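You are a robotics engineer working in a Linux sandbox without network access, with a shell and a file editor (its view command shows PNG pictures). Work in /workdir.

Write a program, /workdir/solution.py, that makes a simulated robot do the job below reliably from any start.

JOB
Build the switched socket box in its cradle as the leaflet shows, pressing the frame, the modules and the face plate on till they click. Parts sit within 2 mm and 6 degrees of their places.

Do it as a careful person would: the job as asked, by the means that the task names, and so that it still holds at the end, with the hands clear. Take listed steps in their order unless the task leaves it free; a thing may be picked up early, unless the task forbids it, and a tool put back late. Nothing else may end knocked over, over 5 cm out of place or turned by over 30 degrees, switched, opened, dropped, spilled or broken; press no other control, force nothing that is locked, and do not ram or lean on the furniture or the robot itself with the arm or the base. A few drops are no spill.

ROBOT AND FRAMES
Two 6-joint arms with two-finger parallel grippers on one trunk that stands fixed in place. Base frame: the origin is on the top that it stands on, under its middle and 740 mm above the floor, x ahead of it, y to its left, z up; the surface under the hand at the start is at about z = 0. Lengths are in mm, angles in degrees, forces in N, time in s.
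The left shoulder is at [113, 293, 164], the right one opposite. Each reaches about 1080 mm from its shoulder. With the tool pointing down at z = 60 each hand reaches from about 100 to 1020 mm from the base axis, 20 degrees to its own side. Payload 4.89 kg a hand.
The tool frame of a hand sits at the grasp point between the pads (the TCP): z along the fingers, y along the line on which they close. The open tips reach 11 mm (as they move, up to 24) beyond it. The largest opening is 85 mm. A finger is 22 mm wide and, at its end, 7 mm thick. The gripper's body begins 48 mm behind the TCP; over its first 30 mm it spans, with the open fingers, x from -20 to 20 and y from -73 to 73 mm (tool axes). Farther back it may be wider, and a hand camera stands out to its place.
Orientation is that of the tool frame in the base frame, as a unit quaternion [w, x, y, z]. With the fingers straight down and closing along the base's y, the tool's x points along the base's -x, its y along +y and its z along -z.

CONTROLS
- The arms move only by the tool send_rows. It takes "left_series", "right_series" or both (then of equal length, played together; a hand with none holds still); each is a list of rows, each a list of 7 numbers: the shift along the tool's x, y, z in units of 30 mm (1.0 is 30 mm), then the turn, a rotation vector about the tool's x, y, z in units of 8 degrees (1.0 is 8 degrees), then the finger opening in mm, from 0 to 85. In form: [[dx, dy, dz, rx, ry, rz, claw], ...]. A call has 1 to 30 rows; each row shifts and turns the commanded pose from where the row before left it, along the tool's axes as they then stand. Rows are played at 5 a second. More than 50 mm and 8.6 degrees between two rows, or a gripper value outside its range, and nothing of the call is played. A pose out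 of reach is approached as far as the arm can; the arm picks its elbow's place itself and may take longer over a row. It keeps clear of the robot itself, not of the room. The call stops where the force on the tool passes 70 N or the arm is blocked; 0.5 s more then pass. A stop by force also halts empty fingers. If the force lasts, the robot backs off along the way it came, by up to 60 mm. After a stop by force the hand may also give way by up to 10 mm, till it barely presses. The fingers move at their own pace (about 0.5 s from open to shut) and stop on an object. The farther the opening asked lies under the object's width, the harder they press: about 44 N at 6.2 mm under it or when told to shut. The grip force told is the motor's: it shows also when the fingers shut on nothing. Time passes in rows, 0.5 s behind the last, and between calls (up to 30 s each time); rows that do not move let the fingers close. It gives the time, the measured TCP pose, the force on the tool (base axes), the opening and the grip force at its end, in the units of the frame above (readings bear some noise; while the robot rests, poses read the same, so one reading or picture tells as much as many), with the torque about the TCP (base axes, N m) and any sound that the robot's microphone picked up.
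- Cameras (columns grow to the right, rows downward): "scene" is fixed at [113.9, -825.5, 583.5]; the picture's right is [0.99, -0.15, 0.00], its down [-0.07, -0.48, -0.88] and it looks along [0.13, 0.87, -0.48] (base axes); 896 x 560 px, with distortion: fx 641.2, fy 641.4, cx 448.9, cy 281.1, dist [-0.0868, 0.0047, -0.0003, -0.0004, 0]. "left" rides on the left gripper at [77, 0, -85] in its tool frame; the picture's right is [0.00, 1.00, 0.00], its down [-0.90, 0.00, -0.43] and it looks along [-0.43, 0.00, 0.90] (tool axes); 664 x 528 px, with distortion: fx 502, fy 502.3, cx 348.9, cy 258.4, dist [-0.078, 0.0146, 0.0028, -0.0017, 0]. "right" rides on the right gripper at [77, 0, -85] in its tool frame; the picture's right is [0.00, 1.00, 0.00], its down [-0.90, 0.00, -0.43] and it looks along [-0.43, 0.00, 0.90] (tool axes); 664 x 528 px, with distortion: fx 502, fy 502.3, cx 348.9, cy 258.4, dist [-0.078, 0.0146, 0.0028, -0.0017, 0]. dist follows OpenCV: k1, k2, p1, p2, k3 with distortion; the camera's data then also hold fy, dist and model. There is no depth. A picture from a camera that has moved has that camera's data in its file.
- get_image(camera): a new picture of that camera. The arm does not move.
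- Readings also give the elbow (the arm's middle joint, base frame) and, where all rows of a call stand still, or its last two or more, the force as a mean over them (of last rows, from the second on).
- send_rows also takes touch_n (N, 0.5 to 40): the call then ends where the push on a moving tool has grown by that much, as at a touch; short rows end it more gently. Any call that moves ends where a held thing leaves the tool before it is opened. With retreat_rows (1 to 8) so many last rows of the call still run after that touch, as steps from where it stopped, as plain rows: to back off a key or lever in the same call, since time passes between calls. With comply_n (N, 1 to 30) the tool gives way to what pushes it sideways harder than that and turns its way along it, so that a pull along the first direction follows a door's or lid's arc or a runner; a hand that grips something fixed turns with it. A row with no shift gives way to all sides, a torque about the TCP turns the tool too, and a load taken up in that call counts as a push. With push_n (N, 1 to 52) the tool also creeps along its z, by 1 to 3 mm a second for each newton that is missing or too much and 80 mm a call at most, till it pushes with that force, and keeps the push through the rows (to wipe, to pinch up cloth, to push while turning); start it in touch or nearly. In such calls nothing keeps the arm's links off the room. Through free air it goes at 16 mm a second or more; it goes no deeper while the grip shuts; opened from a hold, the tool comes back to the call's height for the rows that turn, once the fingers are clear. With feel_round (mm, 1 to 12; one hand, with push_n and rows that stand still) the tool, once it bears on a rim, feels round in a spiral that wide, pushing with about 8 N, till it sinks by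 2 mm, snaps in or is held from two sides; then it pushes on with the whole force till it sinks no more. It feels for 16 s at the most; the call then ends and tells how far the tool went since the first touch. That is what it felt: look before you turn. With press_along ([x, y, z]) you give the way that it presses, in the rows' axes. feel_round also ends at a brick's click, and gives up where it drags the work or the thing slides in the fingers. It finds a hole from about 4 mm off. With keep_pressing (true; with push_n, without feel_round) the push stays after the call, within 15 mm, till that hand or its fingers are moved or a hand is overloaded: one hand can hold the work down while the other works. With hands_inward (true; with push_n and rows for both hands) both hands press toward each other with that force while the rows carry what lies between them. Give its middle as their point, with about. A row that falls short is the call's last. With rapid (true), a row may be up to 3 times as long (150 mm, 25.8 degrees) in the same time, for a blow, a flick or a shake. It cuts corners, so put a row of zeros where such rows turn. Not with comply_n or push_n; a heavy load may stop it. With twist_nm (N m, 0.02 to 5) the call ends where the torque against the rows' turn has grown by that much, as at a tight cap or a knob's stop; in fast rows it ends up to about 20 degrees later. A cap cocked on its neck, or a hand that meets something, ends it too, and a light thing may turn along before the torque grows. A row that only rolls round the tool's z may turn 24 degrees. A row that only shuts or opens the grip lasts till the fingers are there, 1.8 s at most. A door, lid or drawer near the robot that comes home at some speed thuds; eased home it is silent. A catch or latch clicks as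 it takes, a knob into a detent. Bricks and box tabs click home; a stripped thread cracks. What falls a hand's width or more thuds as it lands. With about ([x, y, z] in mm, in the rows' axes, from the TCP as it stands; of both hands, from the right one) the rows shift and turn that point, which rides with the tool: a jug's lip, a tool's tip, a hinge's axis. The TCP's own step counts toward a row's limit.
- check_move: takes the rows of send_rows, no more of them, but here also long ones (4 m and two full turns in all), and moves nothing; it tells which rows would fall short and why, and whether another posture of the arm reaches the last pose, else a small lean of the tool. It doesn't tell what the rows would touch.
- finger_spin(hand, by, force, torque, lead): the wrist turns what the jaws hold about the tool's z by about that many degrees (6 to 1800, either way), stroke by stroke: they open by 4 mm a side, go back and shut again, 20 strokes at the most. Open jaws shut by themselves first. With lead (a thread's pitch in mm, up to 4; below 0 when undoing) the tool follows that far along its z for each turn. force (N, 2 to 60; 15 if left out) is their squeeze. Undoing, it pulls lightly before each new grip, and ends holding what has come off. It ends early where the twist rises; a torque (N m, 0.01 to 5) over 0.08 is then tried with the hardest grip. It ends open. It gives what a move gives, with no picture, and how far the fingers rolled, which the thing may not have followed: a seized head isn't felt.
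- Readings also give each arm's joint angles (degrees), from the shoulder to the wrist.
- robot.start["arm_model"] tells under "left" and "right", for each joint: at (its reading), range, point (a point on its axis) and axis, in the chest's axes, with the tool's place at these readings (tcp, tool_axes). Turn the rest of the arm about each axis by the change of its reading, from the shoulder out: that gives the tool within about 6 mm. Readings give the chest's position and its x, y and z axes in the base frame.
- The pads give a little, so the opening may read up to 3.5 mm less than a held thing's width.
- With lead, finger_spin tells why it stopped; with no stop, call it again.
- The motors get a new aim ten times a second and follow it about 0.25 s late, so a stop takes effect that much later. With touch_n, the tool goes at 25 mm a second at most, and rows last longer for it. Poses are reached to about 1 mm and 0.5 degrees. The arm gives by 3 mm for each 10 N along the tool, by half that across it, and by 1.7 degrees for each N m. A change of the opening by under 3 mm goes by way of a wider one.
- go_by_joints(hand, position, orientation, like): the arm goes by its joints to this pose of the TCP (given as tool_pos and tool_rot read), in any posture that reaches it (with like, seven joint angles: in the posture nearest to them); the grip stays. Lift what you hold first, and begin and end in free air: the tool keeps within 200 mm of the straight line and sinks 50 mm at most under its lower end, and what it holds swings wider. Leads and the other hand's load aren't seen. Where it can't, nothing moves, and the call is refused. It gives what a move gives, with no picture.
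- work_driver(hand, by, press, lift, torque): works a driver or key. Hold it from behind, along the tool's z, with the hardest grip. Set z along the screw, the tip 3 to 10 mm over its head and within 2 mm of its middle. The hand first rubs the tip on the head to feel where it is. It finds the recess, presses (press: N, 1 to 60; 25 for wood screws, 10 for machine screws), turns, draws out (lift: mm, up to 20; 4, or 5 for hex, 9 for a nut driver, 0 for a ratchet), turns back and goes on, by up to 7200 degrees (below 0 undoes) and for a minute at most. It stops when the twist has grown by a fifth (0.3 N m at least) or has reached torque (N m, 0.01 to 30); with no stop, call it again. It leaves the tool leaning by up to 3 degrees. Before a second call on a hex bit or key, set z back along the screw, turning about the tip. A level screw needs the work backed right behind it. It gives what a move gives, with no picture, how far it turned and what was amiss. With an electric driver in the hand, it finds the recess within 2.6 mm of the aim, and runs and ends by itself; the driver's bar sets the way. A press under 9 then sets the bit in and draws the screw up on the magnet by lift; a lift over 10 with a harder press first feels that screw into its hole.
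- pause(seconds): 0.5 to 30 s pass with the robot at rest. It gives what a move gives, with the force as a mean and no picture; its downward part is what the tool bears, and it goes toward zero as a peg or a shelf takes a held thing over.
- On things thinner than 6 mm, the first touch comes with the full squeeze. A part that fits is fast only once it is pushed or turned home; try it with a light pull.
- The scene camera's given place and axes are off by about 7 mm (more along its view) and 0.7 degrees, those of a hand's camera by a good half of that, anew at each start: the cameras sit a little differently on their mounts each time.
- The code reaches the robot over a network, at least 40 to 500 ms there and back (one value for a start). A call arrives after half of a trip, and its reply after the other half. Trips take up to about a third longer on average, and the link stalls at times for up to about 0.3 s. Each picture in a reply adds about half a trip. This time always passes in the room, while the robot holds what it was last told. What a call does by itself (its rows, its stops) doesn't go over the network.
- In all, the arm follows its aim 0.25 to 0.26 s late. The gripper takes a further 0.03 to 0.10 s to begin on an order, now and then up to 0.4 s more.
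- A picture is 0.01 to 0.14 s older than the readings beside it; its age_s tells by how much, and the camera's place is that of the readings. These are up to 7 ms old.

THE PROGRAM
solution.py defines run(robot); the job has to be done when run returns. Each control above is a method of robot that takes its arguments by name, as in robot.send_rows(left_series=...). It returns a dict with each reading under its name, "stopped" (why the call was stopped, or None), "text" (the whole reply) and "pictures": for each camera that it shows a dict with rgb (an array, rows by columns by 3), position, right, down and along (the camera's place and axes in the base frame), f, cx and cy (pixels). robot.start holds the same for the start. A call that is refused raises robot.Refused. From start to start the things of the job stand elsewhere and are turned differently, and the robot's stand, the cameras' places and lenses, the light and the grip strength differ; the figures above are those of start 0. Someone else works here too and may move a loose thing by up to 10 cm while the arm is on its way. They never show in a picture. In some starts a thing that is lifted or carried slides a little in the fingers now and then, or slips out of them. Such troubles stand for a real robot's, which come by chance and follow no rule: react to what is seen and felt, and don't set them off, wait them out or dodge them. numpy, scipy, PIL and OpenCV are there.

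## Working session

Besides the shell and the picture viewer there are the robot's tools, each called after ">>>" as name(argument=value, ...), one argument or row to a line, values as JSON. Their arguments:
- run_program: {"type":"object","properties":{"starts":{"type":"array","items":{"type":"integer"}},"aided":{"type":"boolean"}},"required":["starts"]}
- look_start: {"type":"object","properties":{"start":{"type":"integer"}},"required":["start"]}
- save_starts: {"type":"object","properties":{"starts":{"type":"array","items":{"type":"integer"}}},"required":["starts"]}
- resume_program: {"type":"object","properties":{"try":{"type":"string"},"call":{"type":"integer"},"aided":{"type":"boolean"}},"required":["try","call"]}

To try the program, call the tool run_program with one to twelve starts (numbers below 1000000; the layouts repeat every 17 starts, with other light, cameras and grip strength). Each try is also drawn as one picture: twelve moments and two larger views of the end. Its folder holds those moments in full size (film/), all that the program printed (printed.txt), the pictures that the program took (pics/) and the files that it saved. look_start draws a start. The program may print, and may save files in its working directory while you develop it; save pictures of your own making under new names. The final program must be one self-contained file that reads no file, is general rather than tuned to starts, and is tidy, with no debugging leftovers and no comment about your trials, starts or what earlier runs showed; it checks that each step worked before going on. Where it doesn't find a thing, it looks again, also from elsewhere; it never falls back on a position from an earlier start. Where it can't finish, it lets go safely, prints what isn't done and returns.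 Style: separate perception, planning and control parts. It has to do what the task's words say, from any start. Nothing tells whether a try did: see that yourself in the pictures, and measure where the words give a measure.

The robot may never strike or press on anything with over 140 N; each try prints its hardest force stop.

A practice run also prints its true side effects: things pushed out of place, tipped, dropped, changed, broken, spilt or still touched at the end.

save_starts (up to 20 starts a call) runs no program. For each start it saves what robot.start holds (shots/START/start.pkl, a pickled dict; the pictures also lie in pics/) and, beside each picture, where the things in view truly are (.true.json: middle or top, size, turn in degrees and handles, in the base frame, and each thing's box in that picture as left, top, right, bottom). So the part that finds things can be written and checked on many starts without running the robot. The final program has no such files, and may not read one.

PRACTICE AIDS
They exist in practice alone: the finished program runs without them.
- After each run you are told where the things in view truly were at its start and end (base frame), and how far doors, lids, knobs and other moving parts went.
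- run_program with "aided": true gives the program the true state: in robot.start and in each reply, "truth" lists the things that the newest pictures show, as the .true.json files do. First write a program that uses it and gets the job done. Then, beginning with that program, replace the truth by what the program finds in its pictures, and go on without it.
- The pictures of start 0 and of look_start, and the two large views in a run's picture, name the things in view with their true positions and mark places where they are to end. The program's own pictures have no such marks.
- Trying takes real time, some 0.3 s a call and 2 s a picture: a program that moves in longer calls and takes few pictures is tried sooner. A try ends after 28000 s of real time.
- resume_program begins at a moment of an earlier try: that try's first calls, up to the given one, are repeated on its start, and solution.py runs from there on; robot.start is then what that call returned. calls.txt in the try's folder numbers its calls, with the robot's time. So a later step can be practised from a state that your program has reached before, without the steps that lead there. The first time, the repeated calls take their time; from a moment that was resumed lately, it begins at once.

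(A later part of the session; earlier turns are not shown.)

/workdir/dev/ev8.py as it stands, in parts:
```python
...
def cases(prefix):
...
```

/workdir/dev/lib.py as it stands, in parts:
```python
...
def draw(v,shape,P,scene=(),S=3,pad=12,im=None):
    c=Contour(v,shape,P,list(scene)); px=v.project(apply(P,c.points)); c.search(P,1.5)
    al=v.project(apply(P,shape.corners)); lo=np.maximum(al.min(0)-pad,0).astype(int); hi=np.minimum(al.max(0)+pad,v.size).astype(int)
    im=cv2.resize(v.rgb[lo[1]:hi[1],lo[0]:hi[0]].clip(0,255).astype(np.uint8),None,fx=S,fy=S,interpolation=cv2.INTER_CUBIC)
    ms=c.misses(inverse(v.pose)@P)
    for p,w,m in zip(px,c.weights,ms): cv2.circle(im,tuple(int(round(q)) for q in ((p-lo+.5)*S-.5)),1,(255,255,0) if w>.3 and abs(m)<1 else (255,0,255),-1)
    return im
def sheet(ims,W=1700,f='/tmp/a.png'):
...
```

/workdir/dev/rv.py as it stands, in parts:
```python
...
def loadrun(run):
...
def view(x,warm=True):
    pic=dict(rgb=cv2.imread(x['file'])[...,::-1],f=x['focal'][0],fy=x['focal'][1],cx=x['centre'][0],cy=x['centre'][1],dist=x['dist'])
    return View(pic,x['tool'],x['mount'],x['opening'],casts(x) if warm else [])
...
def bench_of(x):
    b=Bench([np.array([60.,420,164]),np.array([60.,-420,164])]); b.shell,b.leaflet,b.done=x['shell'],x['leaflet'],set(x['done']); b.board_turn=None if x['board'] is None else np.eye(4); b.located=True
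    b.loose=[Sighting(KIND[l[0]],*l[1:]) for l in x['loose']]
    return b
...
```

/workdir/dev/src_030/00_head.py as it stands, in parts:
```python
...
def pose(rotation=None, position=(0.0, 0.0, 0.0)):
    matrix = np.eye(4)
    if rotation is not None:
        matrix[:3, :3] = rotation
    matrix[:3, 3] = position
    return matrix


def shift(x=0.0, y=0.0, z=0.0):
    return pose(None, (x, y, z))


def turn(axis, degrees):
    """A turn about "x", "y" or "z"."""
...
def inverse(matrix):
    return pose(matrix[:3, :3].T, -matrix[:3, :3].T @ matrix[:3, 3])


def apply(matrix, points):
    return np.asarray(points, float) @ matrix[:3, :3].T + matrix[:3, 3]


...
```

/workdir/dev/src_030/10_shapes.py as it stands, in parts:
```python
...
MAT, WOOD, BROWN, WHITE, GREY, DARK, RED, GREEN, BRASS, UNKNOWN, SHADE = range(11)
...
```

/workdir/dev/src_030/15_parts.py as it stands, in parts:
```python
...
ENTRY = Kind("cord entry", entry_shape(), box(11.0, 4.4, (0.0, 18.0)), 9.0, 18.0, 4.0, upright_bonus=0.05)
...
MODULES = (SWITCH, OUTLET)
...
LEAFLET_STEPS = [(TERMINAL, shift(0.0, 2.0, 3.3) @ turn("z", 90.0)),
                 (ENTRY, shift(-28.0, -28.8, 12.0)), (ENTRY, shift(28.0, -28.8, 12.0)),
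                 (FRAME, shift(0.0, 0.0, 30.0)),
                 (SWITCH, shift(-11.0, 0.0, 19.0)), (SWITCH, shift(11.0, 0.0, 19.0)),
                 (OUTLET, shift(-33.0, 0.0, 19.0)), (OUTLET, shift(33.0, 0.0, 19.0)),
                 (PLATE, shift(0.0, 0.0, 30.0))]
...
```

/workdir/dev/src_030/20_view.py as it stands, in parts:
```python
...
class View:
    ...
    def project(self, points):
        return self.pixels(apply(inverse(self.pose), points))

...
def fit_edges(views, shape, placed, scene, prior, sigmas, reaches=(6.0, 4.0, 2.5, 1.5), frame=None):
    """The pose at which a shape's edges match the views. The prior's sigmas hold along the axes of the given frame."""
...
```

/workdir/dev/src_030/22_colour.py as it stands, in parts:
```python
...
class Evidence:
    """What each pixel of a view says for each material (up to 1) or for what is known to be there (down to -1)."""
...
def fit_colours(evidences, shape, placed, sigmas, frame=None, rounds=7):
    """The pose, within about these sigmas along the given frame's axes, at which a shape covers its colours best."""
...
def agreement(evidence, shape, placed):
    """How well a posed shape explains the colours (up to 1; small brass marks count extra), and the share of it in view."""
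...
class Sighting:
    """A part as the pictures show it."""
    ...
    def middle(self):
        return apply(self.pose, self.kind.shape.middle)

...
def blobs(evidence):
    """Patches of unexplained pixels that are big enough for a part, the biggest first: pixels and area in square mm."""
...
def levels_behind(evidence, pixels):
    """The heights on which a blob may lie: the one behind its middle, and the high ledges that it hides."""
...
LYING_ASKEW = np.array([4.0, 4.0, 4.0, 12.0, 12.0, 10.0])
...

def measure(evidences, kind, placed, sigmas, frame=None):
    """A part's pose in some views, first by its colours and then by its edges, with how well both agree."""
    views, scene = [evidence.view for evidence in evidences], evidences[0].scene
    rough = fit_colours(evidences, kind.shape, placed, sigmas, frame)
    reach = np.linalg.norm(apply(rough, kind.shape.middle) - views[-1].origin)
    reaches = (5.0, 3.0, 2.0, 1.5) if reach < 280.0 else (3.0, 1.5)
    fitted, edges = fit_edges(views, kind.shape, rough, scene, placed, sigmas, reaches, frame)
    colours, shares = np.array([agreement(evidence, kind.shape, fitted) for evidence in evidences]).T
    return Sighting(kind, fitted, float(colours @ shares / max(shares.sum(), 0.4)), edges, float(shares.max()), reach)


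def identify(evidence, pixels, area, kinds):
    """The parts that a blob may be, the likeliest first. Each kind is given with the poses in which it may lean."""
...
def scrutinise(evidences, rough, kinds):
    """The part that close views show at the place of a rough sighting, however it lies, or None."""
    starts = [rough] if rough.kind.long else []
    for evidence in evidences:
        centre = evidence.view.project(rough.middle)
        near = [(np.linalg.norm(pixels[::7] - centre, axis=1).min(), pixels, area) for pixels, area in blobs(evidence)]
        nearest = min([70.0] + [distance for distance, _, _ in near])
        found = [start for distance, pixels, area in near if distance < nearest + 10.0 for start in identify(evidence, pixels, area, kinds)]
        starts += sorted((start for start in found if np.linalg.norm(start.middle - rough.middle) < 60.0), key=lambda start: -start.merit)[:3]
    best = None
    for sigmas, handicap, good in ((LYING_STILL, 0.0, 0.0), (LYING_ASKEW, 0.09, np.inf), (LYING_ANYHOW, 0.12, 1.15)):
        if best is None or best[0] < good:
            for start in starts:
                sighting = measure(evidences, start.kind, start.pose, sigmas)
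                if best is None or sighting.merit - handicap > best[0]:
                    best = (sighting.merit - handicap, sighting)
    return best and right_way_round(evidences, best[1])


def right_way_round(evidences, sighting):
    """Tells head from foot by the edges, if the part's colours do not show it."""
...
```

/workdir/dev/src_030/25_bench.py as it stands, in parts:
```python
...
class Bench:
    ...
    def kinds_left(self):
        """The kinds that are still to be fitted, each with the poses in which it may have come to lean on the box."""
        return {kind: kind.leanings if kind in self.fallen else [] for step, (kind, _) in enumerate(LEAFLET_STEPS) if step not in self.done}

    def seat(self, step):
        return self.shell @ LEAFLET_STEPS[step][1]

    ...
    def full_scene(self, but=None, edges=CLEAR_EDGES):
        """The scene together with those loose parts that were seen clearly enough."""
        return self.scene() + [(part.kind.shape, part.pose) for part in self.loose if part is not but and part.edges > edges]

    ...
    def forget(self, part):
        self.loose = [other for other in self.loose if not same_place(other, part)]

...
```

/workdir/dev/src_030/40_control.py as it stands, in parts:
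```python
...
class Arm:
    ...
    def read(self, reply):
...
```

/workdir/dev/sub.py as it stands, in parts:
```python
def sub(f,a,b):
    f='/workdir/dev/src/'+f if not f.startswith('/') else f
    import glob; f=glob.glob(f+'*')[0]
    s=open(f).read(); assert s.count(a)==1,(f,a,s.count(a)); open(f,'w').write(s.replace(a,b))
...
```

View /tmp/a.png

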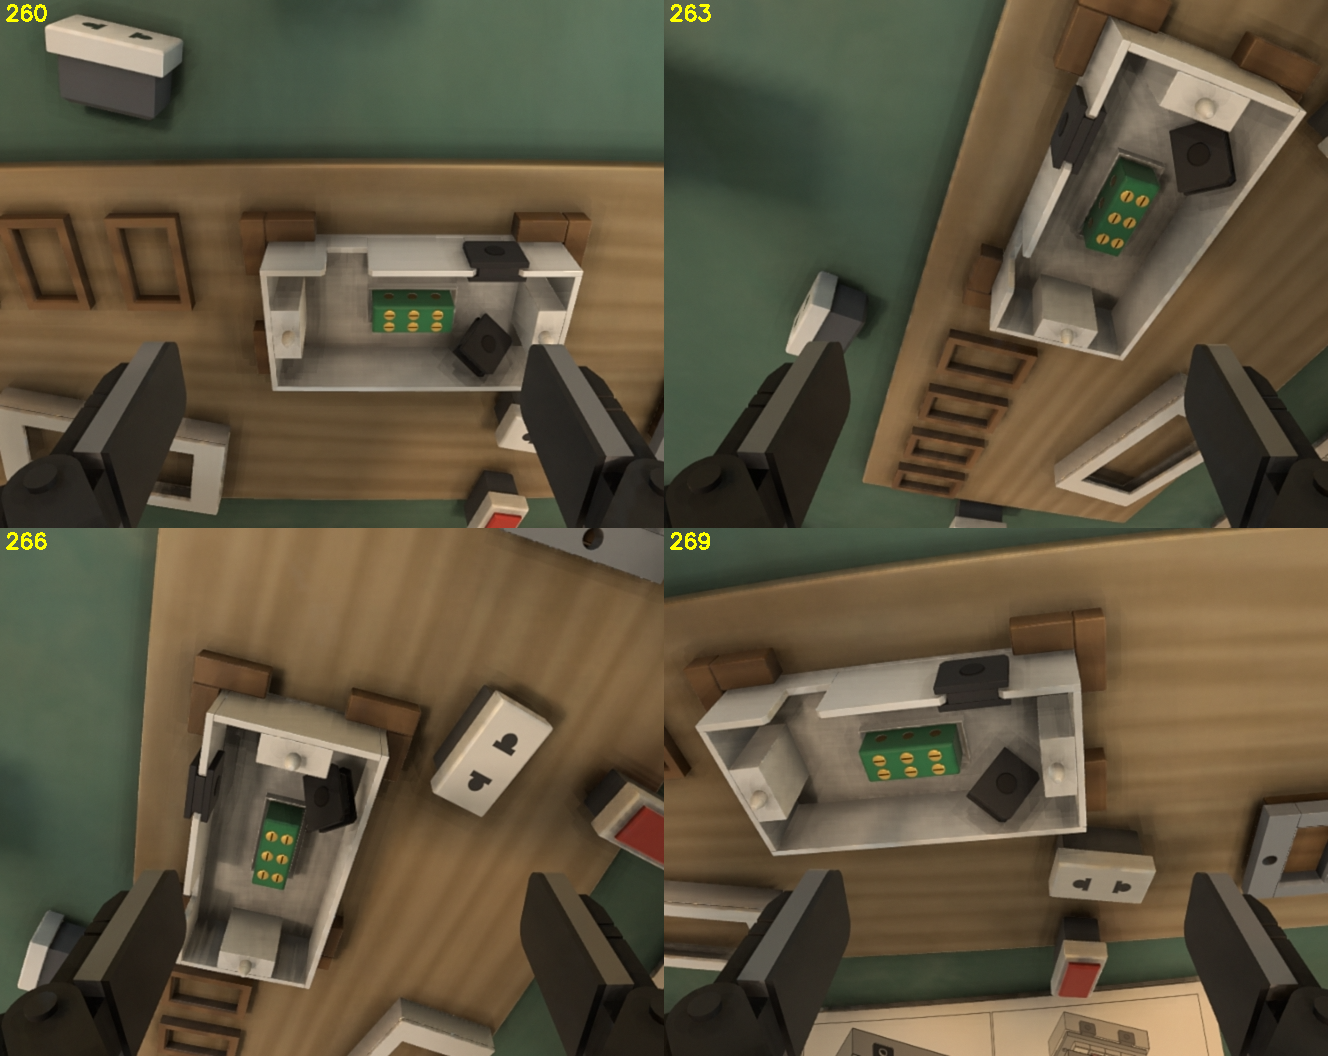

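```bash
cd /workdir/dev; cat ev8.py two.sh; sed -n 1,30p lib.py; grep -n "def fit_edges" -A42 src/20_view.py
```

```text
# replays examine() of logged runs with the logged rough sighting:  ev8.py PREFIX long|all k/n
from rv import *
import re
def cases(prefix):
    for d in sorted(glob.glob('/workdir/runs/%s*'%prefix)):
        run=os.path.basename(d); R=loadrun(run); fallen=set()
        for l in open(d+'/log.txt'):
            m=re.search(r'inspect <(.*?) \[(.*?)\]',l)
            if m: spot=np.array(m.group(2).split(),float); K=KIND[m.group(1)]
            m=re.search(r"the (.*?) is not in its place",l)
            if m: fallen=fallen|({KIND[m.group(1)]} if KIND[m.group(1)] not in MODULES else set(MODULES))
            m=re.search(r'examined \[(V.*?)\]',l)
            if m:
                ns=[int(n[1:]) for n in m.group(1).split()]
                ts=[t for n in ns for t in R[n]['truth'] if t['name'] in NAME and np.linalg.norm(np.subtract(t['centre'],spot))<30 and (not K.long or NAME[t['name']] is K)]
                yield run,[R[n] for n in ns],spot,K,min(ts,key=lambda t:np.linalg.norm(np.subtract(t['centre'],spot)),default=None),fallen
if __name__=='__main__':
    k,n=map(int,sys.argv[3].split('/'))
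    for run,xs,spot,K,t,fallen in [c for c in cases(sys.argv[1]) if sys.argv[2]=='all' or c[3].long and c[4] and (sys.argv[2]=='long' or 5<c[4]['tilt']<175)][k::n]:
        b=bench_of(xs[-1]); b.fallen=fallen; p=min(b.loose,key=lambda p:np.linalg.norm(p.middle-spot)); b.forget(p)
        s=scrutinise([Evidence(view(x),b.full_scene()) for x in xs],p,b.kinds_left())
        bad=s is not None and s.borne_out if t is None else s is None or s.kind is not NAME[t['name']] or abs(s.tilt-t['tilt'])>8 or np.linalg.norm(s.middle-t['centre'])>2.5 or not s.borne_out
        print('BAD' if bad else 'ok ',run[-3:],[x['n'] for x in xs],t and (t['name'][-8:],t['tilt']),s and '%s t%.0f c%.2f e%.2f s%.1f'%(s.kind.name,s.tilt,s.colours,s.edges,s.share),'' if not(t and s) else (s.middle-t['centre']).round(1),flush=True)
#!/bin/bash
python3 "$@" 0/2 > /tmp/o0 2>&1 & python3 "$@" 1/2 > /tmp/o1 2>&1; wait; cat /tmp/o0 /tmp/o1 | sort -k2
import os; os.environ["OPENBLAS_NUM_THREADS"]="1"
import pickle,glob,time,sys,os
_d=os.path.dirname(os.path.abspath(__file__))
for _f in sorted(glob.glob(_d+'/src/*.py')): exec(compile(open(_f).read(),_f,'exec'))
np.set_printoptions(precision=2,suppress=True,linewidth=200)
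CAMERA_IN_TOOL = pose(np.array([[0.0, 1.0, 0.0], [-0.903, 0.0, -0.4297], [-0.4297, 0.0, 0.903]]).T, (77.0, 0.0, -85.0))
def mkview(x,mount=CAMERA_IN_TOOL): return View(x['pic'],x['tool'],mount,x['opening'])
def draw(v,shape,P,scene=(),S=3,pad=12,im=None):
    c=Contour(v,shape,P,list(scene)); px=v.project(apply(P,c.points)); c.search(P,1.5)
    al=v.project(apply(P,shape.corners)); lo=np.maximum(al.min(0)-pad,0).astype(int); hi=np.minimum(al.max(0)+pad,v.size).astype(int)
    im=cv2.resize(v.rgb[lo[1]:hi[1],lo[0]:hi[0]].clip(0,255).astype(np.uint8),None,fx=S,fy=S,interpolation=cv2.INTER_CUBIC)
    ms=c.misses(inverse(v.pose)@P)
    for p,w,m in zip(px,c.weights,ms): cv2.circle(im,tuple(int(round(q)) for q in ((p-lo+.5)*S-.5)),1,(255,255,0) if w>.3 and abs(m)<1 else (255,0,255),-1)
    return im
def sheet(ims,W=1700,f='/tmp/a.png'):
    rows=[[]]
    for im in ims:
        if sum(i.shape[1] for i in rows[-1])+im.shape[1]>W and rows[-1]: rows.append([])
        rows[-1].append(im[:,:W])
    out=np.zeros((sum(max(i.shape[0] for i in r) for r in rows),W,3),np.uint8); y=0
    for r in rows:
        x=0
        for i in r: out[y:y+i.shape[0],x:x+i.shape[1]]=i; x+=i.shape[1]
        y+=max(i.shape[0] for i in r)
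    cv2.imwrite(f,out[...,::-1])
def ortho(v,M,z,ext,res,axes=(0,1,2)):
    xs=np.arange(ext[0],ext[1],1/res); ys=np.arange(ext[3],ext[2],-1/res)
    X,Y=np.meshgrid(xs,ys); P=np.zeros(X.shape+(3,)); P[...,axes[0]]=X;P[...,axes[1]]=Y;P[...,axes[2]]=z
    im=v.colours(v.project(apply(M,P))).clip(0,255).astype(np.uint8); big=10 if res>3 else 50
    for x in range(int(np.ceil(ext[0])),int(ext[1])):
146:def fit_edges(views, shape, placed, scene, prior, sigmas, reaches=(6.0, 4.0, 2.5, 1.5), frame=None):
147-    """The pose at which a shape's edges match the views. The prior's sigmas hold along the axes of the given frame."""
148-    pivot = pose(None if frame is None else frame[:3, :3], apply(prior, shape.middle))
149-    local = inverse(pivot) @ prior
150-    values = untwist(inverse(pivot) @ placed @ inverse(local))
151-    for reach in reaches:
152-        contours = [Contour(view, shape, placed, scene) for view in views]
153-        for contour in contours:
154-            contour.search(placed, reach)
155-        cameras = [inverse(view.pose) @ pivot for view in views]
156-
157-        def misses(vector):
158-            moved = twist(vector) @ local
159-            return np.concatenate([contour.misses(camera @ moved) for contour, camera in zip(contours, cameras)])
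160-
161-        weights = np.concatenate([contour.weights for contour in contours])
162-        values = solve(misses, weights, values, lambda vector: vector / sigmas, reach / 2.0, 2)
163-        placed = pivot @ twist(values) @ local
164-    return placed, float((weights * (np.abs(misses(values)) < 1.0)).sum() / max(len(weights), 20))
165-
166-
167-def calibrate(views, shape, poses, scene, mount):
168-    """The camera's true pose in the tool frame and the pose of a shape on the board, from its pose as each view shows it."""
169-    placed, values = on_board(poses[0]), np.zeros(12)
170-    sigmas = np.array([5.0, 5.0, 5.0, 0.25, 0.25, 0.2, 20.0, 20.0, 0.05, 0.03, 0.03, 10.0])
171-    for tolerance in (30.0, 8.0, 2.0, 1.0, 0.7):
172-        contours = [Contour(view, shape, seen, scene) for view, seen in zip(views, poses)]
173-        for contour, seen in zip(contours, poses):
174-            contour.search(seen, 2.0)
175-
176-        def misses(vector):
177-            camera, moved = mount @ twist(vector[:6]), placed @ twist(vector[6:])
178-            return np.concatenate([contour.misses(inverse(contour.view.tool @ camera) @ moved) for contour in contours])
179-
180-        weights = np.concatenate([contour.weights for contour in contours])
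181-        values = solve(misses, weights, values, lambda vector: vector / sigmas, tolerance)
182-    return mount @ twist(values[:6]), placed @ twist(values[6:]), float((weights * (np.abs(misses(values)) < 1.0)).mean())
```

```bash
cd /workdir/dev; cat > ev9.py <<'E'
# examinations on/in the box
from ev8 import *
def boxcases():
    for c in cases('031'):
        loc=apply(inverse(c[1][0]['shell']),c[2])
        if abs(loc[0])<72 and abs(loc[1])<42: yield c
if __name__=='__main__':
    k,n=map(int,sys.argv[1].split('/'))
    for run,xs,spot,K,t,fallen in list(boxcases())[k::n]:
        b=bench_of(xs[-1]); b.fallen=fallen; p=min(b.loose,key=lambda p:np.linalg.norm(p.middle-spot)); b.forget(p)
        ts=[u for x in xs for u in x['truth'] if u['name'] in NAME and np.linalg.norm(np.subtract(u['centre'],spot))<30 and not any(np.linalg.norm(apply(b.seat(s),LEAFLET_STEPS[s][0].shape.middle)-u['centre'])<3 for s in b.done)]
        t=ts[0] if ts else None; t0=time.time()
        s=scrutinise([Evidence(view(x),b.full_scene()) for x in xs],p,b.kinds_left())
        bad=s is not None and s.borne_out if t is None else s is None or (s.kind is not NAME[t['name']] and not (s.kind in MODULES and t['tilt']>45)) or min(abs(s.tilt-t['tilt']),abs(180-s.tilt-t['tilt']) if s.kind is ENTRY else 99)>8 or np.linalg.norm(s.middle-t['centre'])>2.5 or not s.borne_out
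        print('BAD' if bad else 'ok ',run[-3:],[x['n'] for x in xs],t and (t['name'][-8:],t['tilt']),s and '%s t%.0f c%.2f e%.2f s%.1f'%(s.kind.name[-6:],s.tilt,s.colours,s.edges,s.share),'' if not(t and s) else (s.middle-t['centre']).round(1),'%.0fs'%(time.time()-t0),flush=True)
E
time ./two.sh ev9.py > /tmp/base9; wc -l /tmp/base9; grep -c BAD /tmp/base9; grep BAD /tmp/base9; tail -3 /tmp/base9
```

```text
122 /tmp/base9
35
BAD 417 [256, 259] None  entry t5 c0.36 e0.83 s1.0  2s
BAD 418 [727, 730] None  entry t90 c0.25 e0.40 s0.7  4s
BAD 419 [266, 269] ('rd entry', 110)  entry t41 c0.55 e0.37 s1.0 [-0.7  3.1  3.9] 5s
BAD 419 [278, 281] ('rd entry', 110) None  0s
BAD 419 [314, 317] ('rd entry', 110)  entry t36 c0.67 e0.44 s1.0 [ 0.1 -0.5 -1.7] 4s
BAD 419 [320, 323] ('rd entry', 110)  entry t110 c0.56 e0.56 s1.0 [ 2.2 -0.2 -4.1] 4s
BAD 419 [350, 353] ('rd entry', 110)  entry t100 c0.65 e0.48 s1.0 [-1.1 -0.2  0.7] 4s
BAD 421 [214, 218] ('rd entry', 111)  entry t90 c0.63 e0.26 s1.0 [ 1.  -0.8 -8.2] 5s
BAD 421 [221, 224] ('rd entry', 111)  entry t0 c0.60 e0.14 s1.0 [ 0.8 -2.7 -3. ] 4s
BAD 421 [227, 230] ('rd entry', 111)  entry t0 c0.54 e0.31 s1.0 [ 1.6 -0.6 -3. ] 4s
BAD 421 [260, 263] ('rd entry', 111)  entry t180 c0.56 e0.23 s1.0 [ 2.6  0.4 -2.4] 4s
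BAD 421 [275, 278] ('rd entry', 111)  entry t180 c0.58 e0.21 s1.0 [ 1.9 -0.1 -2.7] 4s
BAD 421 [296, 299] ('rd entry', 111)  entry t0 c0.49 e0.21 s1.0 [ 2.2  3.4 -3. ] 4s
BAD 421 [305, 308] ('rd entry', 111)  entry t90 c0.63 e0.24 s0.9 [ 1.8  0.6 -7.2] 4s
BAD 421 [314, 317] ('rd entry', 111)  entry t90 c0.62 e0.25 s0.9 [ 2.   1.  -7.2] 4s
BAD 421 [356, 359] ('rd entry', 111)  entry t0 c0.54 e0.15 s1.0 [ 1.2 -6.6 -3.2] 4s
BAD 421 [362, 366] ('rd entry', 111)  entry t28 c0.68 e0.26 s1.0 [ 0.9 -0.  -3. ] 4s
BAD 421 [505, 508] ('rd entry', 111)  entry t95 c0.66 e0.54 s1.0 [ 0.1 -0.5 -0.8] 4s
BAD 421 [518, 521] ('rd entry', 93)  entry t20 c0.64 e0.44 s0.6 [ 2.6 -0.5 -4.1] 3s
BAD 421 [534, 537] ('rd entry', 93)  entry t0 c0.34 e0.33 s0.9 [-2.1 34.5  4.5] 4s
BAD 421 [568, 571] ('rd entry', 90)  entry t70 c0.71 e0.34 s0.8 [-0.4 -0.2  0.3] 4s
BAD 421 [592, 595] ('rd entry', 90)  entry t12 c0.71 e0.28 s0.9 [2.  2.6 3.7] 4s
BAD 421 [628, 631] ('rd entry', 90)  entry t87 c0.72 e0.31 s0.9 [2.  2.1 2.6] 4s
BAD 421 [649, 652] ('rd entry', 90)  entry t90 c0.73 e0.26 s1.0 [-0.1  1.9  0.5] 4s
BAD 421 [664, 667] ('rd entry', 90)  entry t83 c0.72 e0.36 s0.9 [2.3 2.3 2.2] 4s
BAD 421 [683, 686] ('rd entry', 90)  entry t90 c0.71 e0.25 s0.9 [0.4 1.  0.4] 4s
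BAD 421 [695, 698] ('rd entry', 90)  entry t90 c0.69 e0.28 s0.9 [2.4 0.5 0.1] 4s
BAD 421 [716, 719] ('rd entry', 90)  entry t90 c0.74 e0.35 s0.9 [-0.5  3.2  0.9] 4s
BAD 421 [728, 731] ('rd entry', 90)  entry t90 c0.74 e0.38 s0.9 [-0.3  2.5 -0.1] 4s
BAD 421 [743, 746] ('rd entry', 90)  entry t90 c0.74 e0.37 s0.9 [-0.5  2.1 -0.2] 4s
BAD 421 [899, 902] ('rd entry', 90)  entry t90 c0.65 e0.21 s1.0 [0.2 2.7 0.5] 4s
BAD 422 [403, 406] ('t module', 1) None  0s
BAD 425 [470, 473] ('t module', 180) None  0s
BAD 426 [386, 389] ('rd entry', 0)  entry t90 c0.18 e0.41 s1.0 [ 16.2   2.5 -17.9] 2s
BAD 426 [401, 404] ('rd entry', 0)  entry t90 c0.30 e0.27 s1.0 [ 4.9  0.8 -5.6] 4s
BAD 425 [470, 473] ('t module', 180) None  0s
BAD 426 [386, 389] ('rd entry', 0)  entry t90 c0.18 e0.41 s1.0 [ 16.2   2.5 -17.9] 2s
BAD 426 [401, 404] ('rd entry', 0)  entry t90 c0.30 e0.27 s1.0 [ 4.9  0.8 -5.6] 4s
real	3m42.177s
user	7m9.811s
sys	0m2.831s
```

```bash
cd /workdir/dev; sed -n 75,145p src/20_view.py; cat > q2.py <<'E'
from ev9 import *
import lib
sel=[int(a) for a in sys.argv[2:]]; ims=[]
for run,xs,spot,K,t,fallen in boxcases():
    if run.endswith(sys.argv[1]) and xs[0]['n'] in sel:
        b=bench_of(xs[-1]); b.fallen=fallen; p=min(b.loose,key=lambda p:np.linalg.norm(p.middle-spot)); b.forget(p)
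        print([ (q.kind.name,q.middle.round(),round(q.edges,2)) for q in b.loose if np.linalg.norm(q.middle-spot)<50])
        ev=[Evidence(view(x),b.full_scene()) for x in xs]
        s=scrutinise(ev,p,b.kinds_left()) or p
        for e in ev:
            ims.append(draw(e.view,s.kind.shape,s.pose,e.scene,3,25))
            al=e.view.project(apply(s.pose,s.kind.shape.corners)); lo=np.maximum(al.min(0)-25,0).astype(int); hi=np.minimum(al.max(0)+25,e.view.size).astype(int)
            o=e.odds[DARK][lo[1]:hi[1],lo[0]:hi[0]]; ims.append(cv2.resize(np.dstack([(o*127+128).clip(0,255).astype(np.uint8)]*3),None,fx=3,fy=3))
sheet(ims,W=1800)
E
python3 q2.py 421 260 568 683 899
```

```text
    """The edges of a shape that should show in a view, and where they are found in it."""

    def __init__(self, view, shape, placed, scene):
        self.view = view
        points, directions = shape.edges
        world = apply(placed, points)
        pixels = view.project(world)
        tangents = unit(view.project(apply(placed, points + 0.1 * directions)) - pixels)
        normals = tangents[:, ::-1] * (-1.0, 1.0)
        shown = np.flatnonzero(view.inside(pixels))
        expected = np.zeros((len(shown), 3))
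        if len(shown):
            ranges = np.linalg.norm(world[shown] - view.origin, axis=1)
            everything = [(shape, placed), view.fingers, *scene]
            sides = [cast(everything, view.origin, view.rays(pixels[shown] + side * normals[shown])) for side in (-1.2, 1.2)]
            distances, materials, faces, owners = (np.array(column) for column in zip(*sides))
            offsets = np.minimum(distances, 5000.0) - ranges
            own = ((owners == 0) & (np.abs(offsets) < 2.5)).any(axis=0) & (offsets > -2.5).all(axis=0)
            shades = (0.75 + 0.25 * faces[..., 2]) * np.where((offsets > 3.0) & (owners == 0), 0.8, 1.0)
            looks = LOOKS[materials] * shades[..., None]
            expected = looks[1] - looks[0]
            distinct = np.linalg.norm(expected, axis=1) > 0.12 * np.linalg.norm(looks, axis=2).max(axis=0)
            kept = own & distinct & (materials != UNKNOWN).all(axis=0)
            shown, expected = shown[kept], expected[kept]
        self.points, self.normals, self.expected = points[shown], normals[shown], unit(expected)
        self.found, self.weights = pixels[shown], np.zeros(len(shown))

    def search(self, placed, reach):
        """Looks across each edge, so many pixels far, for the best change of colour."""
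        if not len(self.points):
            return
        pixels = self.view.project(apply(placed, self.points))
        steps = np.arange(-reach - 1.5, reach + 1.6, 0.5)
        lines = pixels[:, None] + self.normals[:, None] * steps[:, None]
        along = self.normals[:, None, ::-1] * (-1.0, 1.0)
        profiles = sum(self.view.colours(lines + side * along) for side in (-1.5, 0.0, 1.5)) / 3
        changes, steps = profiles[:, 2:] - profiles[:, :-2], steps[1:-1]
        strength = np.linalg.norm(changes, axis=2)
        agreement = 0.6 + 0.4 * (unit(changes) * self.expected[:, None]).sum(axis=2)
        peaks = np.zeros_like(strength)
        peaks[:, 1:-1] = (strength[:, 1:-1] >= strength[:, :-2]) & (strength[:, 1:-1] > strength[:, 2:])
        merits = peaks * np.sqrt(strength) * agreement * np.exp(-0.5 * (steps / reach) ** 2)
        rows, best = np.arange(len(pixels)), np.clip(merits.argmax(axis=1), 1, len(steps) - 2)
        before, peak, after = (strength[rows, best + i] for i in (-1, 0, 1))
        offsets = steps[best] + 0.25 * np.clip((before - after) / np.minimum(before - 2 * peak + after, -1e-6), -1.0, 1.0)
        brightness = profiles[rows, best + 1].mean(axis=1)
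        self.found = pixels + self.normals * offsets[:, None]
        self.weights = peaks[rows, best] * agreement[rows, best] * np.clip((peak - 1.0) / (3.0 + 0.07 * brightness), 0.0, 1.0)

    def misses(self, to_camera):
        """How many pixels each edge lies off what was found, with the shape at a pose in the camera's frame."""
        return ((self.view.pixels(apply(to_camera, self.points)) - self.found) * self.normals).sum(axis=1)


def solve(misses, weights, start, priors, tolerance, rounds=3):
    """Robust least squares: the values for which the weighted misses (pixels) and the priors (sigmas) are smallest."""
    values = np.array(start, float)
    for _ in range(rounds):
        errors, pulls = misses(values), priors(values)
        nudged = values + 0.01 * np.eye(len(values))
        slopes = np.array([misses(other) - errors for other in nudged]).T / 0.01
        prior_slopes = np.array([priors(other) - pulls for other in nudged]).T / 0.01
        step = np.zeros(len(values))
        for _ in range(4):
            trust = weights / (1.0 + ((errors + slopes @ step) / tolerance) ** 2) ** 2 / (2.0 * tolerance) ** 2
            information = slopes.T @ (slopes * trust[:, None]) + prior_slopes.T @ prior_slopes
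            step = -np.linalg.solve(information, slopes.T @ (trust * errors) + prior_slopes.T @ pulls)
        values += step
    return values


[]
[]
[]
[]
```

View /tmp/a.png

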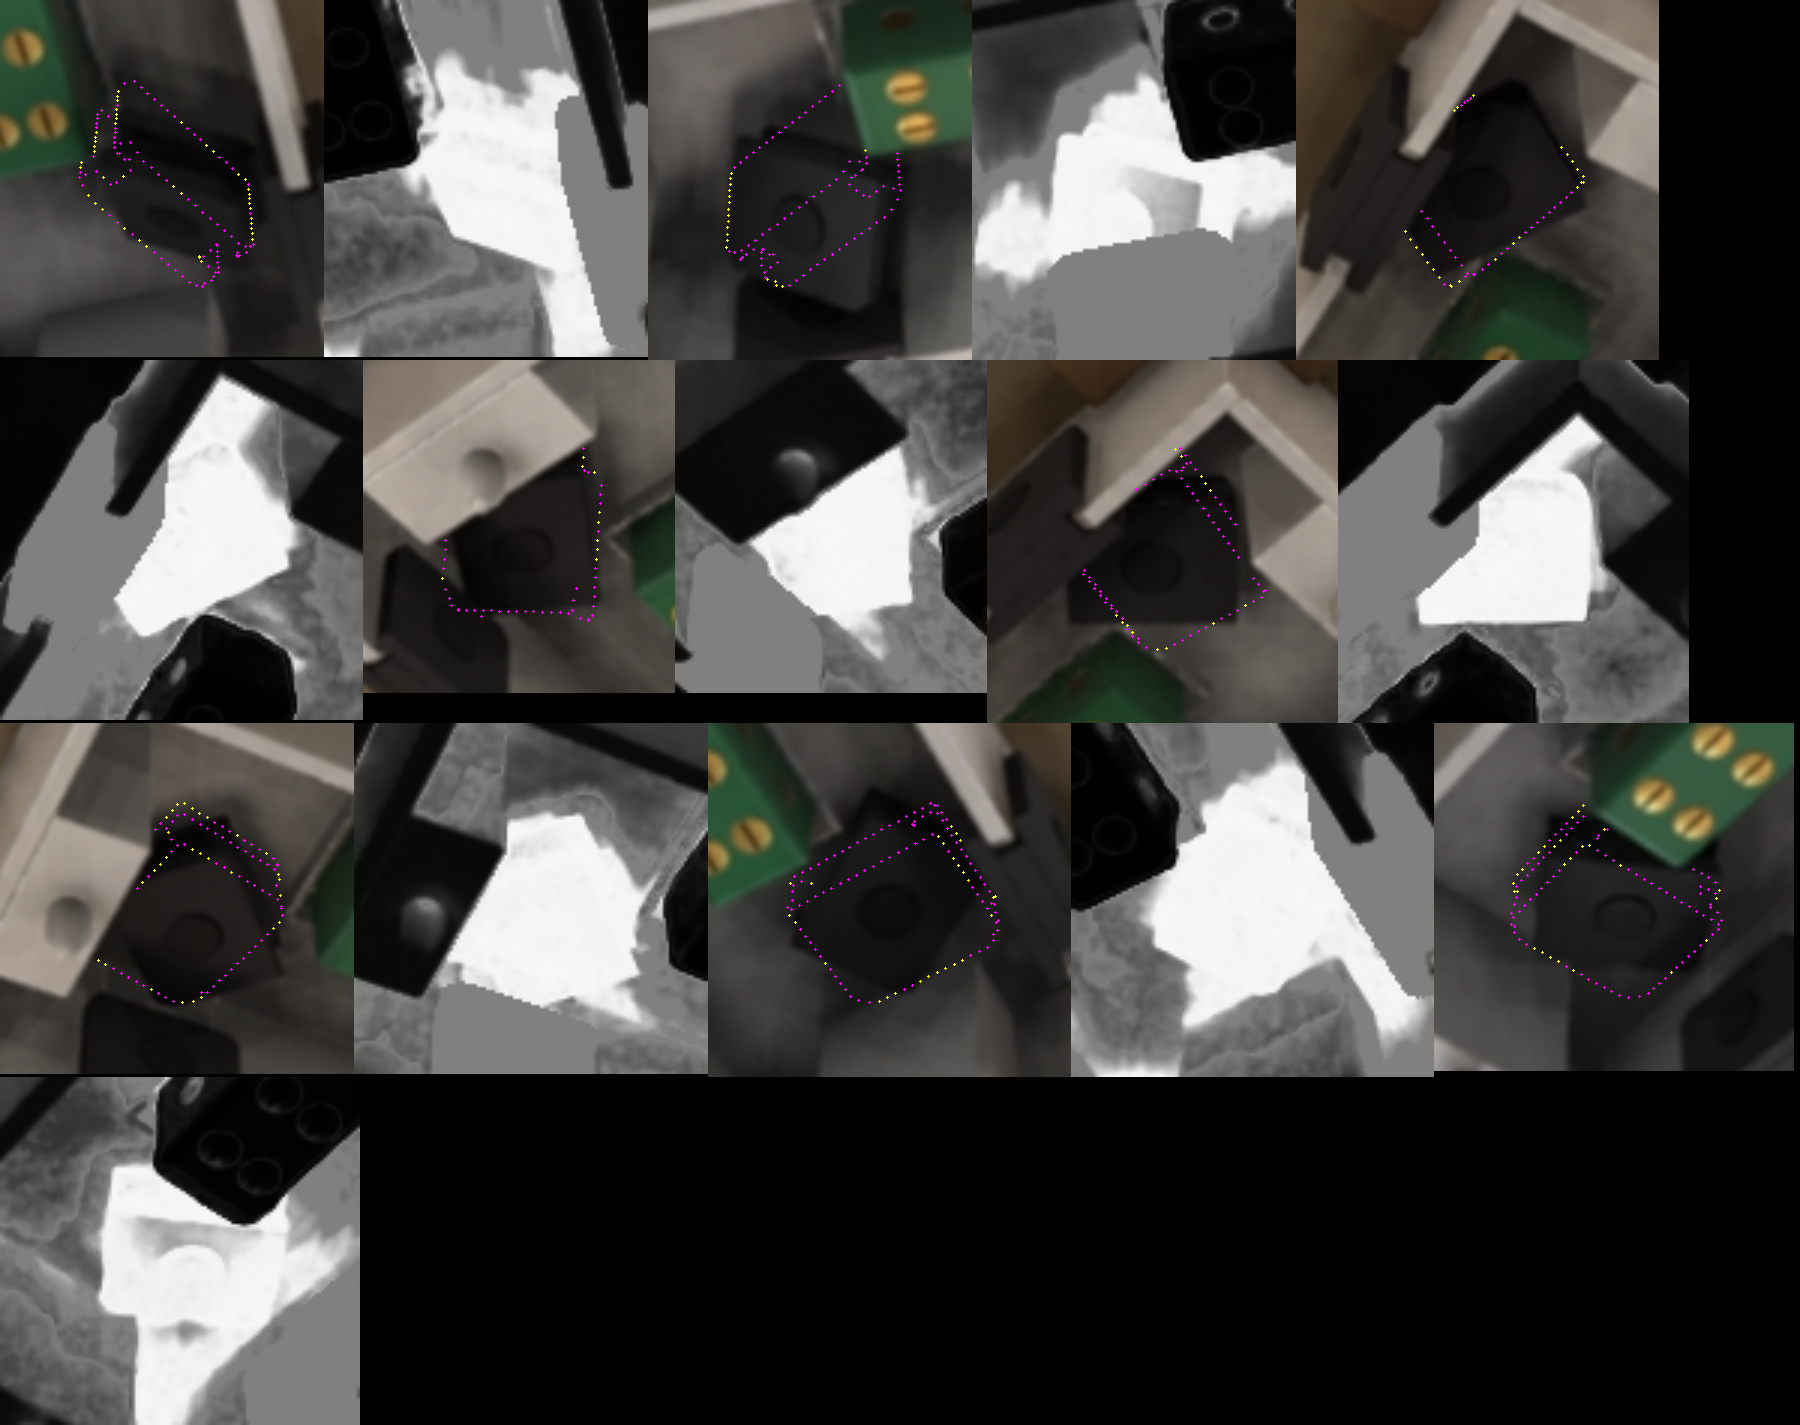

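```bash
cd /workdir/dev; cat sub.py; python3 - <<'E'
from sub import *
sub('22','''def measure(evidences, kind, placed, sigmas, frame=None):
    """A part's pose in some views, first by its colours and then by its edges, with how well both agree."""
    views, scene = [evidence.view for evidence in evidences], evidences[0].scene
    rough = fit_colours(evidences, kind.shape, placed, sigmas, frame)
    reach = np.linalg.norm(apply(rough, kind.shape.middle) - views[-1].origin)
    reaches = (5.0, 3.0, 2.0, 1.5) if reach < 280.0 else (3.0, 1.5)
    fitted, edges = fit_edges(views, kind.shape, rough, scene, placed, sigmas, reaches, frame)
    colours, shares = np.array([agreement(evidence, kind.shape, fitted) for evidence in evidences]).T
    return Sighting(kind, fitted, float(colours @ shares / max(shares.sum(), 0.4)), edges, float(shares.max()), reach)
''','''def sighted(evidences, kind, placed, edges):
    """The sighting of a part whose edges fit so well at a pose."""
    colours, shares = np.array([agreement(evidence, kind.shape, placed) for evidence in evidences]).T
    distance = np.linalg.norm(apply(placed, kind.shape.middle) - evidences[-1].view.origin)
    return Sighting(kind, placed, float(colours @ shares / max(shares.sum(), 0.4)), edges, float(shares.max()), distance)


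def measure(evidences, kind, placed, sigmas):
    """A part's pose in some views, first by its colours and then by its edges, with how well both agree."""
    views, scene = [evidence.view for evidence in evidences], evidences[0].scene
    rough = fit_colours(evidences, kind.shape, placed, sigmas)
    close = np.linalg.norm(apply(rough, kind.shape.middle) - views[-1].origin) < 280.0
    reaches = (5.0, 3.0, 2.0, 1.5) if close else (3.0, 1.5)
    return sighted(evidences, kind, *fit_edges(views, kind.shape, rough, scene, placed, sigmas, reaches))
''')
sub('22','''    return best and right_way_round(evidences, best[1])
''','''    return best and right_way_round(evidences, turned_by_edges(evidences, best[1]))


def turned_by_edges(evidences, sighting):
    """Tries all turns of a small part whose colours fit better than its edges, as those of a dark one do in deep shade."""
    kind, views = sighting.kind, [evidence.view for evidence in evidences]
    if kind.long or sighting.colours < 0.45 or sighting.edges > 0.6:
        return sighting

    def fitted(start):
        return fit_edges(views, kind.shape, start, evidences[0].scene, start, LYING_ASKEW, (9.0, 6.0, 4.0, 2.5, 1.5))

    fits = [fitted(pose((turn("z", yaw) @ rest)[:3, :3], sighting.middle) @ shift(*-kind.shape.middle))
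            for rest in kind.rests for yaw in range(0, 180 if abs(rest[2, 2]) > 0.99 else 360, 20)]
    for count in (12, 6):
        fits = [fitted(placed) for placed, _ in sorted(fits, key=lambda fit: -fit[1])[:count]]
    best = max((sighted(evidences, kind, *fit) for fit in fits), key=lambda other: other.merit)
    return best if best.merit > sighting.merit + 0.1 else sighting
''')
E
grep -n "measure(.*frame\|fit_colours(" src/*.py | cut -c1-170; grep -n "measure(" src/*.py | cut -c1-200 | grep -v "def " | awk -F'measure' '{print $2}'
cat > ev9b.py <<'E'
import re,sys
exec(open('ev9.py').read().replace("list(boxcases())[k::n]","[c for c in boxcases() if any(l.startswith('BAD') and l.split()[1]==c[0][-3:] and ('[%d,'%c[1][0]['n']) in l for l in open('/tmp/base9'))][k::n]"))
E
time ./two.sh ev9b.py
```

```text
def sub(f,a,b):
    f='/workdir/dev/src/'+f if not f.startswith('/') else f
    import glob; f=glob.glob(f+'*')[0]
    s=open(f).read(); assert s.count(a)==1,(f,a,s.count(a)); open(f,'w').write(s.replace(a,b))
def between(f,a,b,new):
    import glob; f=glob.glob('/workdir/dev/src/'+f+'*')[0]
    s=open(f).read(); assert s.count(a)==1,(f,a,s.count(a)); i=s.index(a); j=s.index(b,i+len(a)) if b else len(s)
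    open(f,'w').write(s[:i]+new+s[j:])
src/22_colour.py:115:def fit_colours(evidences, shape, placed, sigmas, frame=None, rounds=7):
src/22_colour.py:302:    rough = fit_colours(evidences, kind.shape, placed, sigmas)
src/22_colour.py:402:    fits = max(([fit_edges([evidence.view], shape, fit_colours([evidence], shape, rough, sigmas), scene, rough, sigmas,
src/25_bench.py:158:            rough = fit_colours([Evidence(view, scene)], self.box, on_board(self.shell), BOARD_PUSHED)
([evidence], kind, placed, LYING_ASKEW) for kind, leanings in kinds.items()
([evidence], kind, placed, LYING_ASKEW))
([evidence], kind, set_down(evidence.scene, kind.shape, placed, evidence.view.origin), LYING_STILL))
(evidences, start.kind, start.pose, sigmas)
([evidence], kind, placed @ turn("z", flip), np.array([4.0, 4.0, 5.0, 0.4, 0.4, 5.0]))
([evidence], part.kind, part.pose, AS_SEEN)
(evidences, kind, seat, NEAR_SEAT)
(evidences, kind, shift(z=share * kind.lead_in) @ seat, OVER_SEAT)
ok  419 [266, 269] ('rd entry', 110)  entry t109 c0.65 e0.77 s1.0 [-0.1 -0.3 -0.3] 10s
ok  419 [320, 323] ('rd entry', 110)  entry t110 c0.60 e0.80 s1.0 [-0.  -0.1 -0.6] 9s
ok  421 [505, 508] ('rd entry', 111)  entry t110 c0.67 e0.77 s1.0 [-0.1 -0.1 -0. ] 10s
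ok  421 [518, 521] ('rd entry', 93)  entry t94 c0.65 e0.85 s0.6 [-0.  -0.4 -0.1] 9s
ok  421 [568, 571] ('rd entry', 90)  entry t89 c0.75 e0.76 s0.8 [-0.1 -0.1 -0.5] 9s
ok  421 [592, 595] ('rd entry', 90)  entry t88 c0.78 e0.73 s0.9 [-0.4  0.6  0.4] 10s
ok  421 [628, 631] ('rd entry', 90)  entry t88 c0.77 e0.75 s0.9 [-0.   0.3  0.4] 9s
ok  421 [649, 652] ('rd entry', 90)  entry t87 c0.77 e0.72 s1.0 [-0.3 -0.   0.1] 9s
ok  421 [664, 667] ('rd entry', 90)  entry t89 c0.76 e0.76 s0.9 [0.1 0.1 0.2] 9s
ok  421 [683, 686] ('rd entry', 90)  entry t88 c0.76 e0.74 s0.9 [-0.7  0.   0.1] 9s
ok  421 [695, 698] ('rd entry', 90)  entry t88 c0.77 e0.73 s0.9 [-0.5  0.1  0.2] 9s
ok  421 [716, 719] ('rd entry', 90)  entry t88 c0.79 e0.70 s0.9 [-0.4  0.1  0.6] 9s
ok  421 [728, 731] ('rd entry', 90)  entry t88 c0.79 e0.74 s0.9 [-0.3 -0.1  0.2] 9s
ok  421 [743, 746] ('rd entry', 90)  entry t89 c0.78 e0.74 s0.9 [-0.3 -0.4 -0.1] 9s
ok  421 [899, 902] ('rd entry', 90)  entry t88 c0.69 e0.69 s1.0 [-0.1  0.4  0.2] 9s
BAD 417 [256, 259] None  entry t5 c0.36 e0.84 s1.0  3s
BAD 418 [727, 730] None  entry t90 c0.26 e0.46 s0.6  5s
BAD 419 [278, 281] ('rd entry', 110) None  2s
BAD 419 [314, 317] ('rd entry', 110)  entry t36 c0.67 e0.44 s1.0 [ 0.1 -0.5 -1.7] 10s
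BAD 419 [350, 353] ('rd entry', 110)  entry t100 c0.65 e0.48 s1.0 [-1.1 -0.2  0.7] 9s
BAD 421 [214, 218] ('rd entry', 111)  entry t90 c0.63 e0.26 s1.0 [ 1.  -0.8 -8.2] 11s
BAD 421 [221, 224] ('rd entry', 111)  entry t73 c0.49 e0.44 s1.0 [ 3.4 -2.3  2.9] 10s
BAD 421 [227, 230] ('rd entry', 111)  entry t0 c0.54 e0.31 s1.0 [ 1.6 -0.6 -3. ] 10s
BAD 421 [260, 263] ('rd entry', 111)  entry t6 c0.63 e0.31 s1.0 [ 2.6  3.  -6. ] 10s
BAD 421 [275, 278] ('rd entry', 111)  entry t86 c0.61 e0.36 s0.9 [ 0.7  0.2 -5.8] 9s
BAD 421 [296, 299] ('rd entry', 111)  entry t65 c0.54 e0.40 s1.0 [-0.4  1.8 -2.2] 10s
BAD 421 [305, 308] ('rd entry', 111)  entry t86 c0.62 e0.32 s0.9 [ 0.7 -0.  -5.9] 10s
BAD 421 [314, 317] ('rd entry', 111)  entry t85 c0.62 e0.37 s0.9 [ 0.7 -0.  -5.6] 10s
BAD 421 [356, 359] ('rd entry', 111)  entry t0 c0.53 e0.12 s1.0 [ 0.4 -6.5 -3. ] 10s
BAD 421 [362, 366] ('rd entry', 111)  entry t39 c0.67 e0.28 s1.0 [ 0.6 -0.2 -1.3] 9s
BAD 421 [534, 537] ('rd entry', 93)  entry t0 c0.34 e0.33 s0.9 [-2.1 34.5  4.5] 4s
BAD 422 [403, 406] ('t module', 1) None  2s
BAD 425 [470, 473] ('t module', 180) None  2s
BAD 426 [386, 389] ('rd entry', 0)  entry t90 c0.13 e0.25 s1.0 [  8.2   2.3 -12.6] 3s
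BAD 426 [401, 404] ('rd entry', 0)  entry t92 c0.31 e0.36 s1.0 [ 6.3  1.2 -8.8] 5s
real	2m32.029s
user	4m41.243s
sys	0m0.986s
```

```bash
cd /workdir/dev; cat > q3.py <<'E'
from rv import *
R=loadrun('031_start425')
t=[t for t in R[470]['truth'] if 'outlet' in t['name']]; print([(u['centre'],u['tilt'],u['yaw']) for u in t])
ims=[]
for n in (461,464,467,470,473):
    x=R[n]; b=bench_of(x); b.fallen=set(MODULES); e=Evidence(view(x),b.scene()); c=e.view.project(np.array([291,28,60.]))
    for px,area in blobs(e):
        if np.linalg.norm(px-c,axis=1).min()<70:
            print(n,'area',round(area),np.round(levels_behind(e,px)),['%s %s t%.0f c%.2f e%.2f s%.1f'%(s.kind.name[:3],s.middle.round(),s.tilt,s.colours,s.edges,s.share) for s in identify(e,px,area,b.kinds_left())[:4]])
    lo=np.maximum(c-110,0).astype(int); hi=lo+220
    ims.append(e.view.rgb[lo[1]:hi[1],lo[0]:hi[0]].clip(0,255).astype(np.uint8))
    for m in (DARK,WHITE): ims.append(np.dstack([(e.odds[m][lo[1]:hi[1],lo[0]:hi[0]]*127+128).clip(0,255).astype(np.uint8)]*3))
sheet(ims,W=1320)
E
python3 q3.py; ./L 031_start425 496 2000 | grep -E "inspect|examined" | grep -E "\[ ?(2[6-9].|30.)\. +[0-5].\. " | head -20
```

```text
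[([291.0, 27.0, 60.0], 180, 95.0), ([425.0, -46.0, 23.0], 0, 52.0)]
461 area 360 [46.] ['out [311.  25.  66.] t86 c0.05 e0.27 s1.0']
461 area 202 [12.] []
461 area 176 [46.] []
461 area 101 [12.] []
461 area 98 [46.] []
461 area 69 [12.] []
464 area 875 [12. 39.] ['out [293.  25.  26.] t180 c0.11 e0.34 s0.2', 'out [302.  27.  53.] t166 c0.09 e0.35 s1.0', 'out [289.  31.  22.] t83 c-0.09 e0.36 s0.4', 'out [307.  30.  57.] t89 c0.04 e0.19 s1.0']
464 area 323 [46.] ['out [308.  32.  65.] t84 c-0.00 e0.19 s1.0']
464 area 90 [12.] []
464 area 73 [17.] []
467 area 1025 [14. 46.] ['out [259. -18.  22.] t180 c0.50 e0.48 s0.5', 'out [288.  15.  55.] t102 c0.38 e0.51 s0.6', 'out [292.  26.  59.] t163 c0.19 e0.45 s0.7', 'out [261. -21.  24.] t83 c0.44 e0.11 s0.6']
467 area 407 [46.] []
467 area 380 [46.] []
467 area 132 [46.] []
467 area 39 [12.] []
467 area 39 [12.] []
470 area 498 [12. 39.] []
470 area 158 [46.] []
470 area 57 [46.] []
470 area 54 [12.] []
473 area 665 [46.] []
473 area 344 [12. 46.] ['out [275.  32.  26.] t180 c0.16 e0.67 s0.2', 'out [302.  16.  58.] t165 c0.19 e0.49 s1.0']
473 area 252 [39.] []
473 area 193 [46.] []
473 area 131 [46.] []
473 area 80 [9.] []
473 area 45 [45.] []
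```

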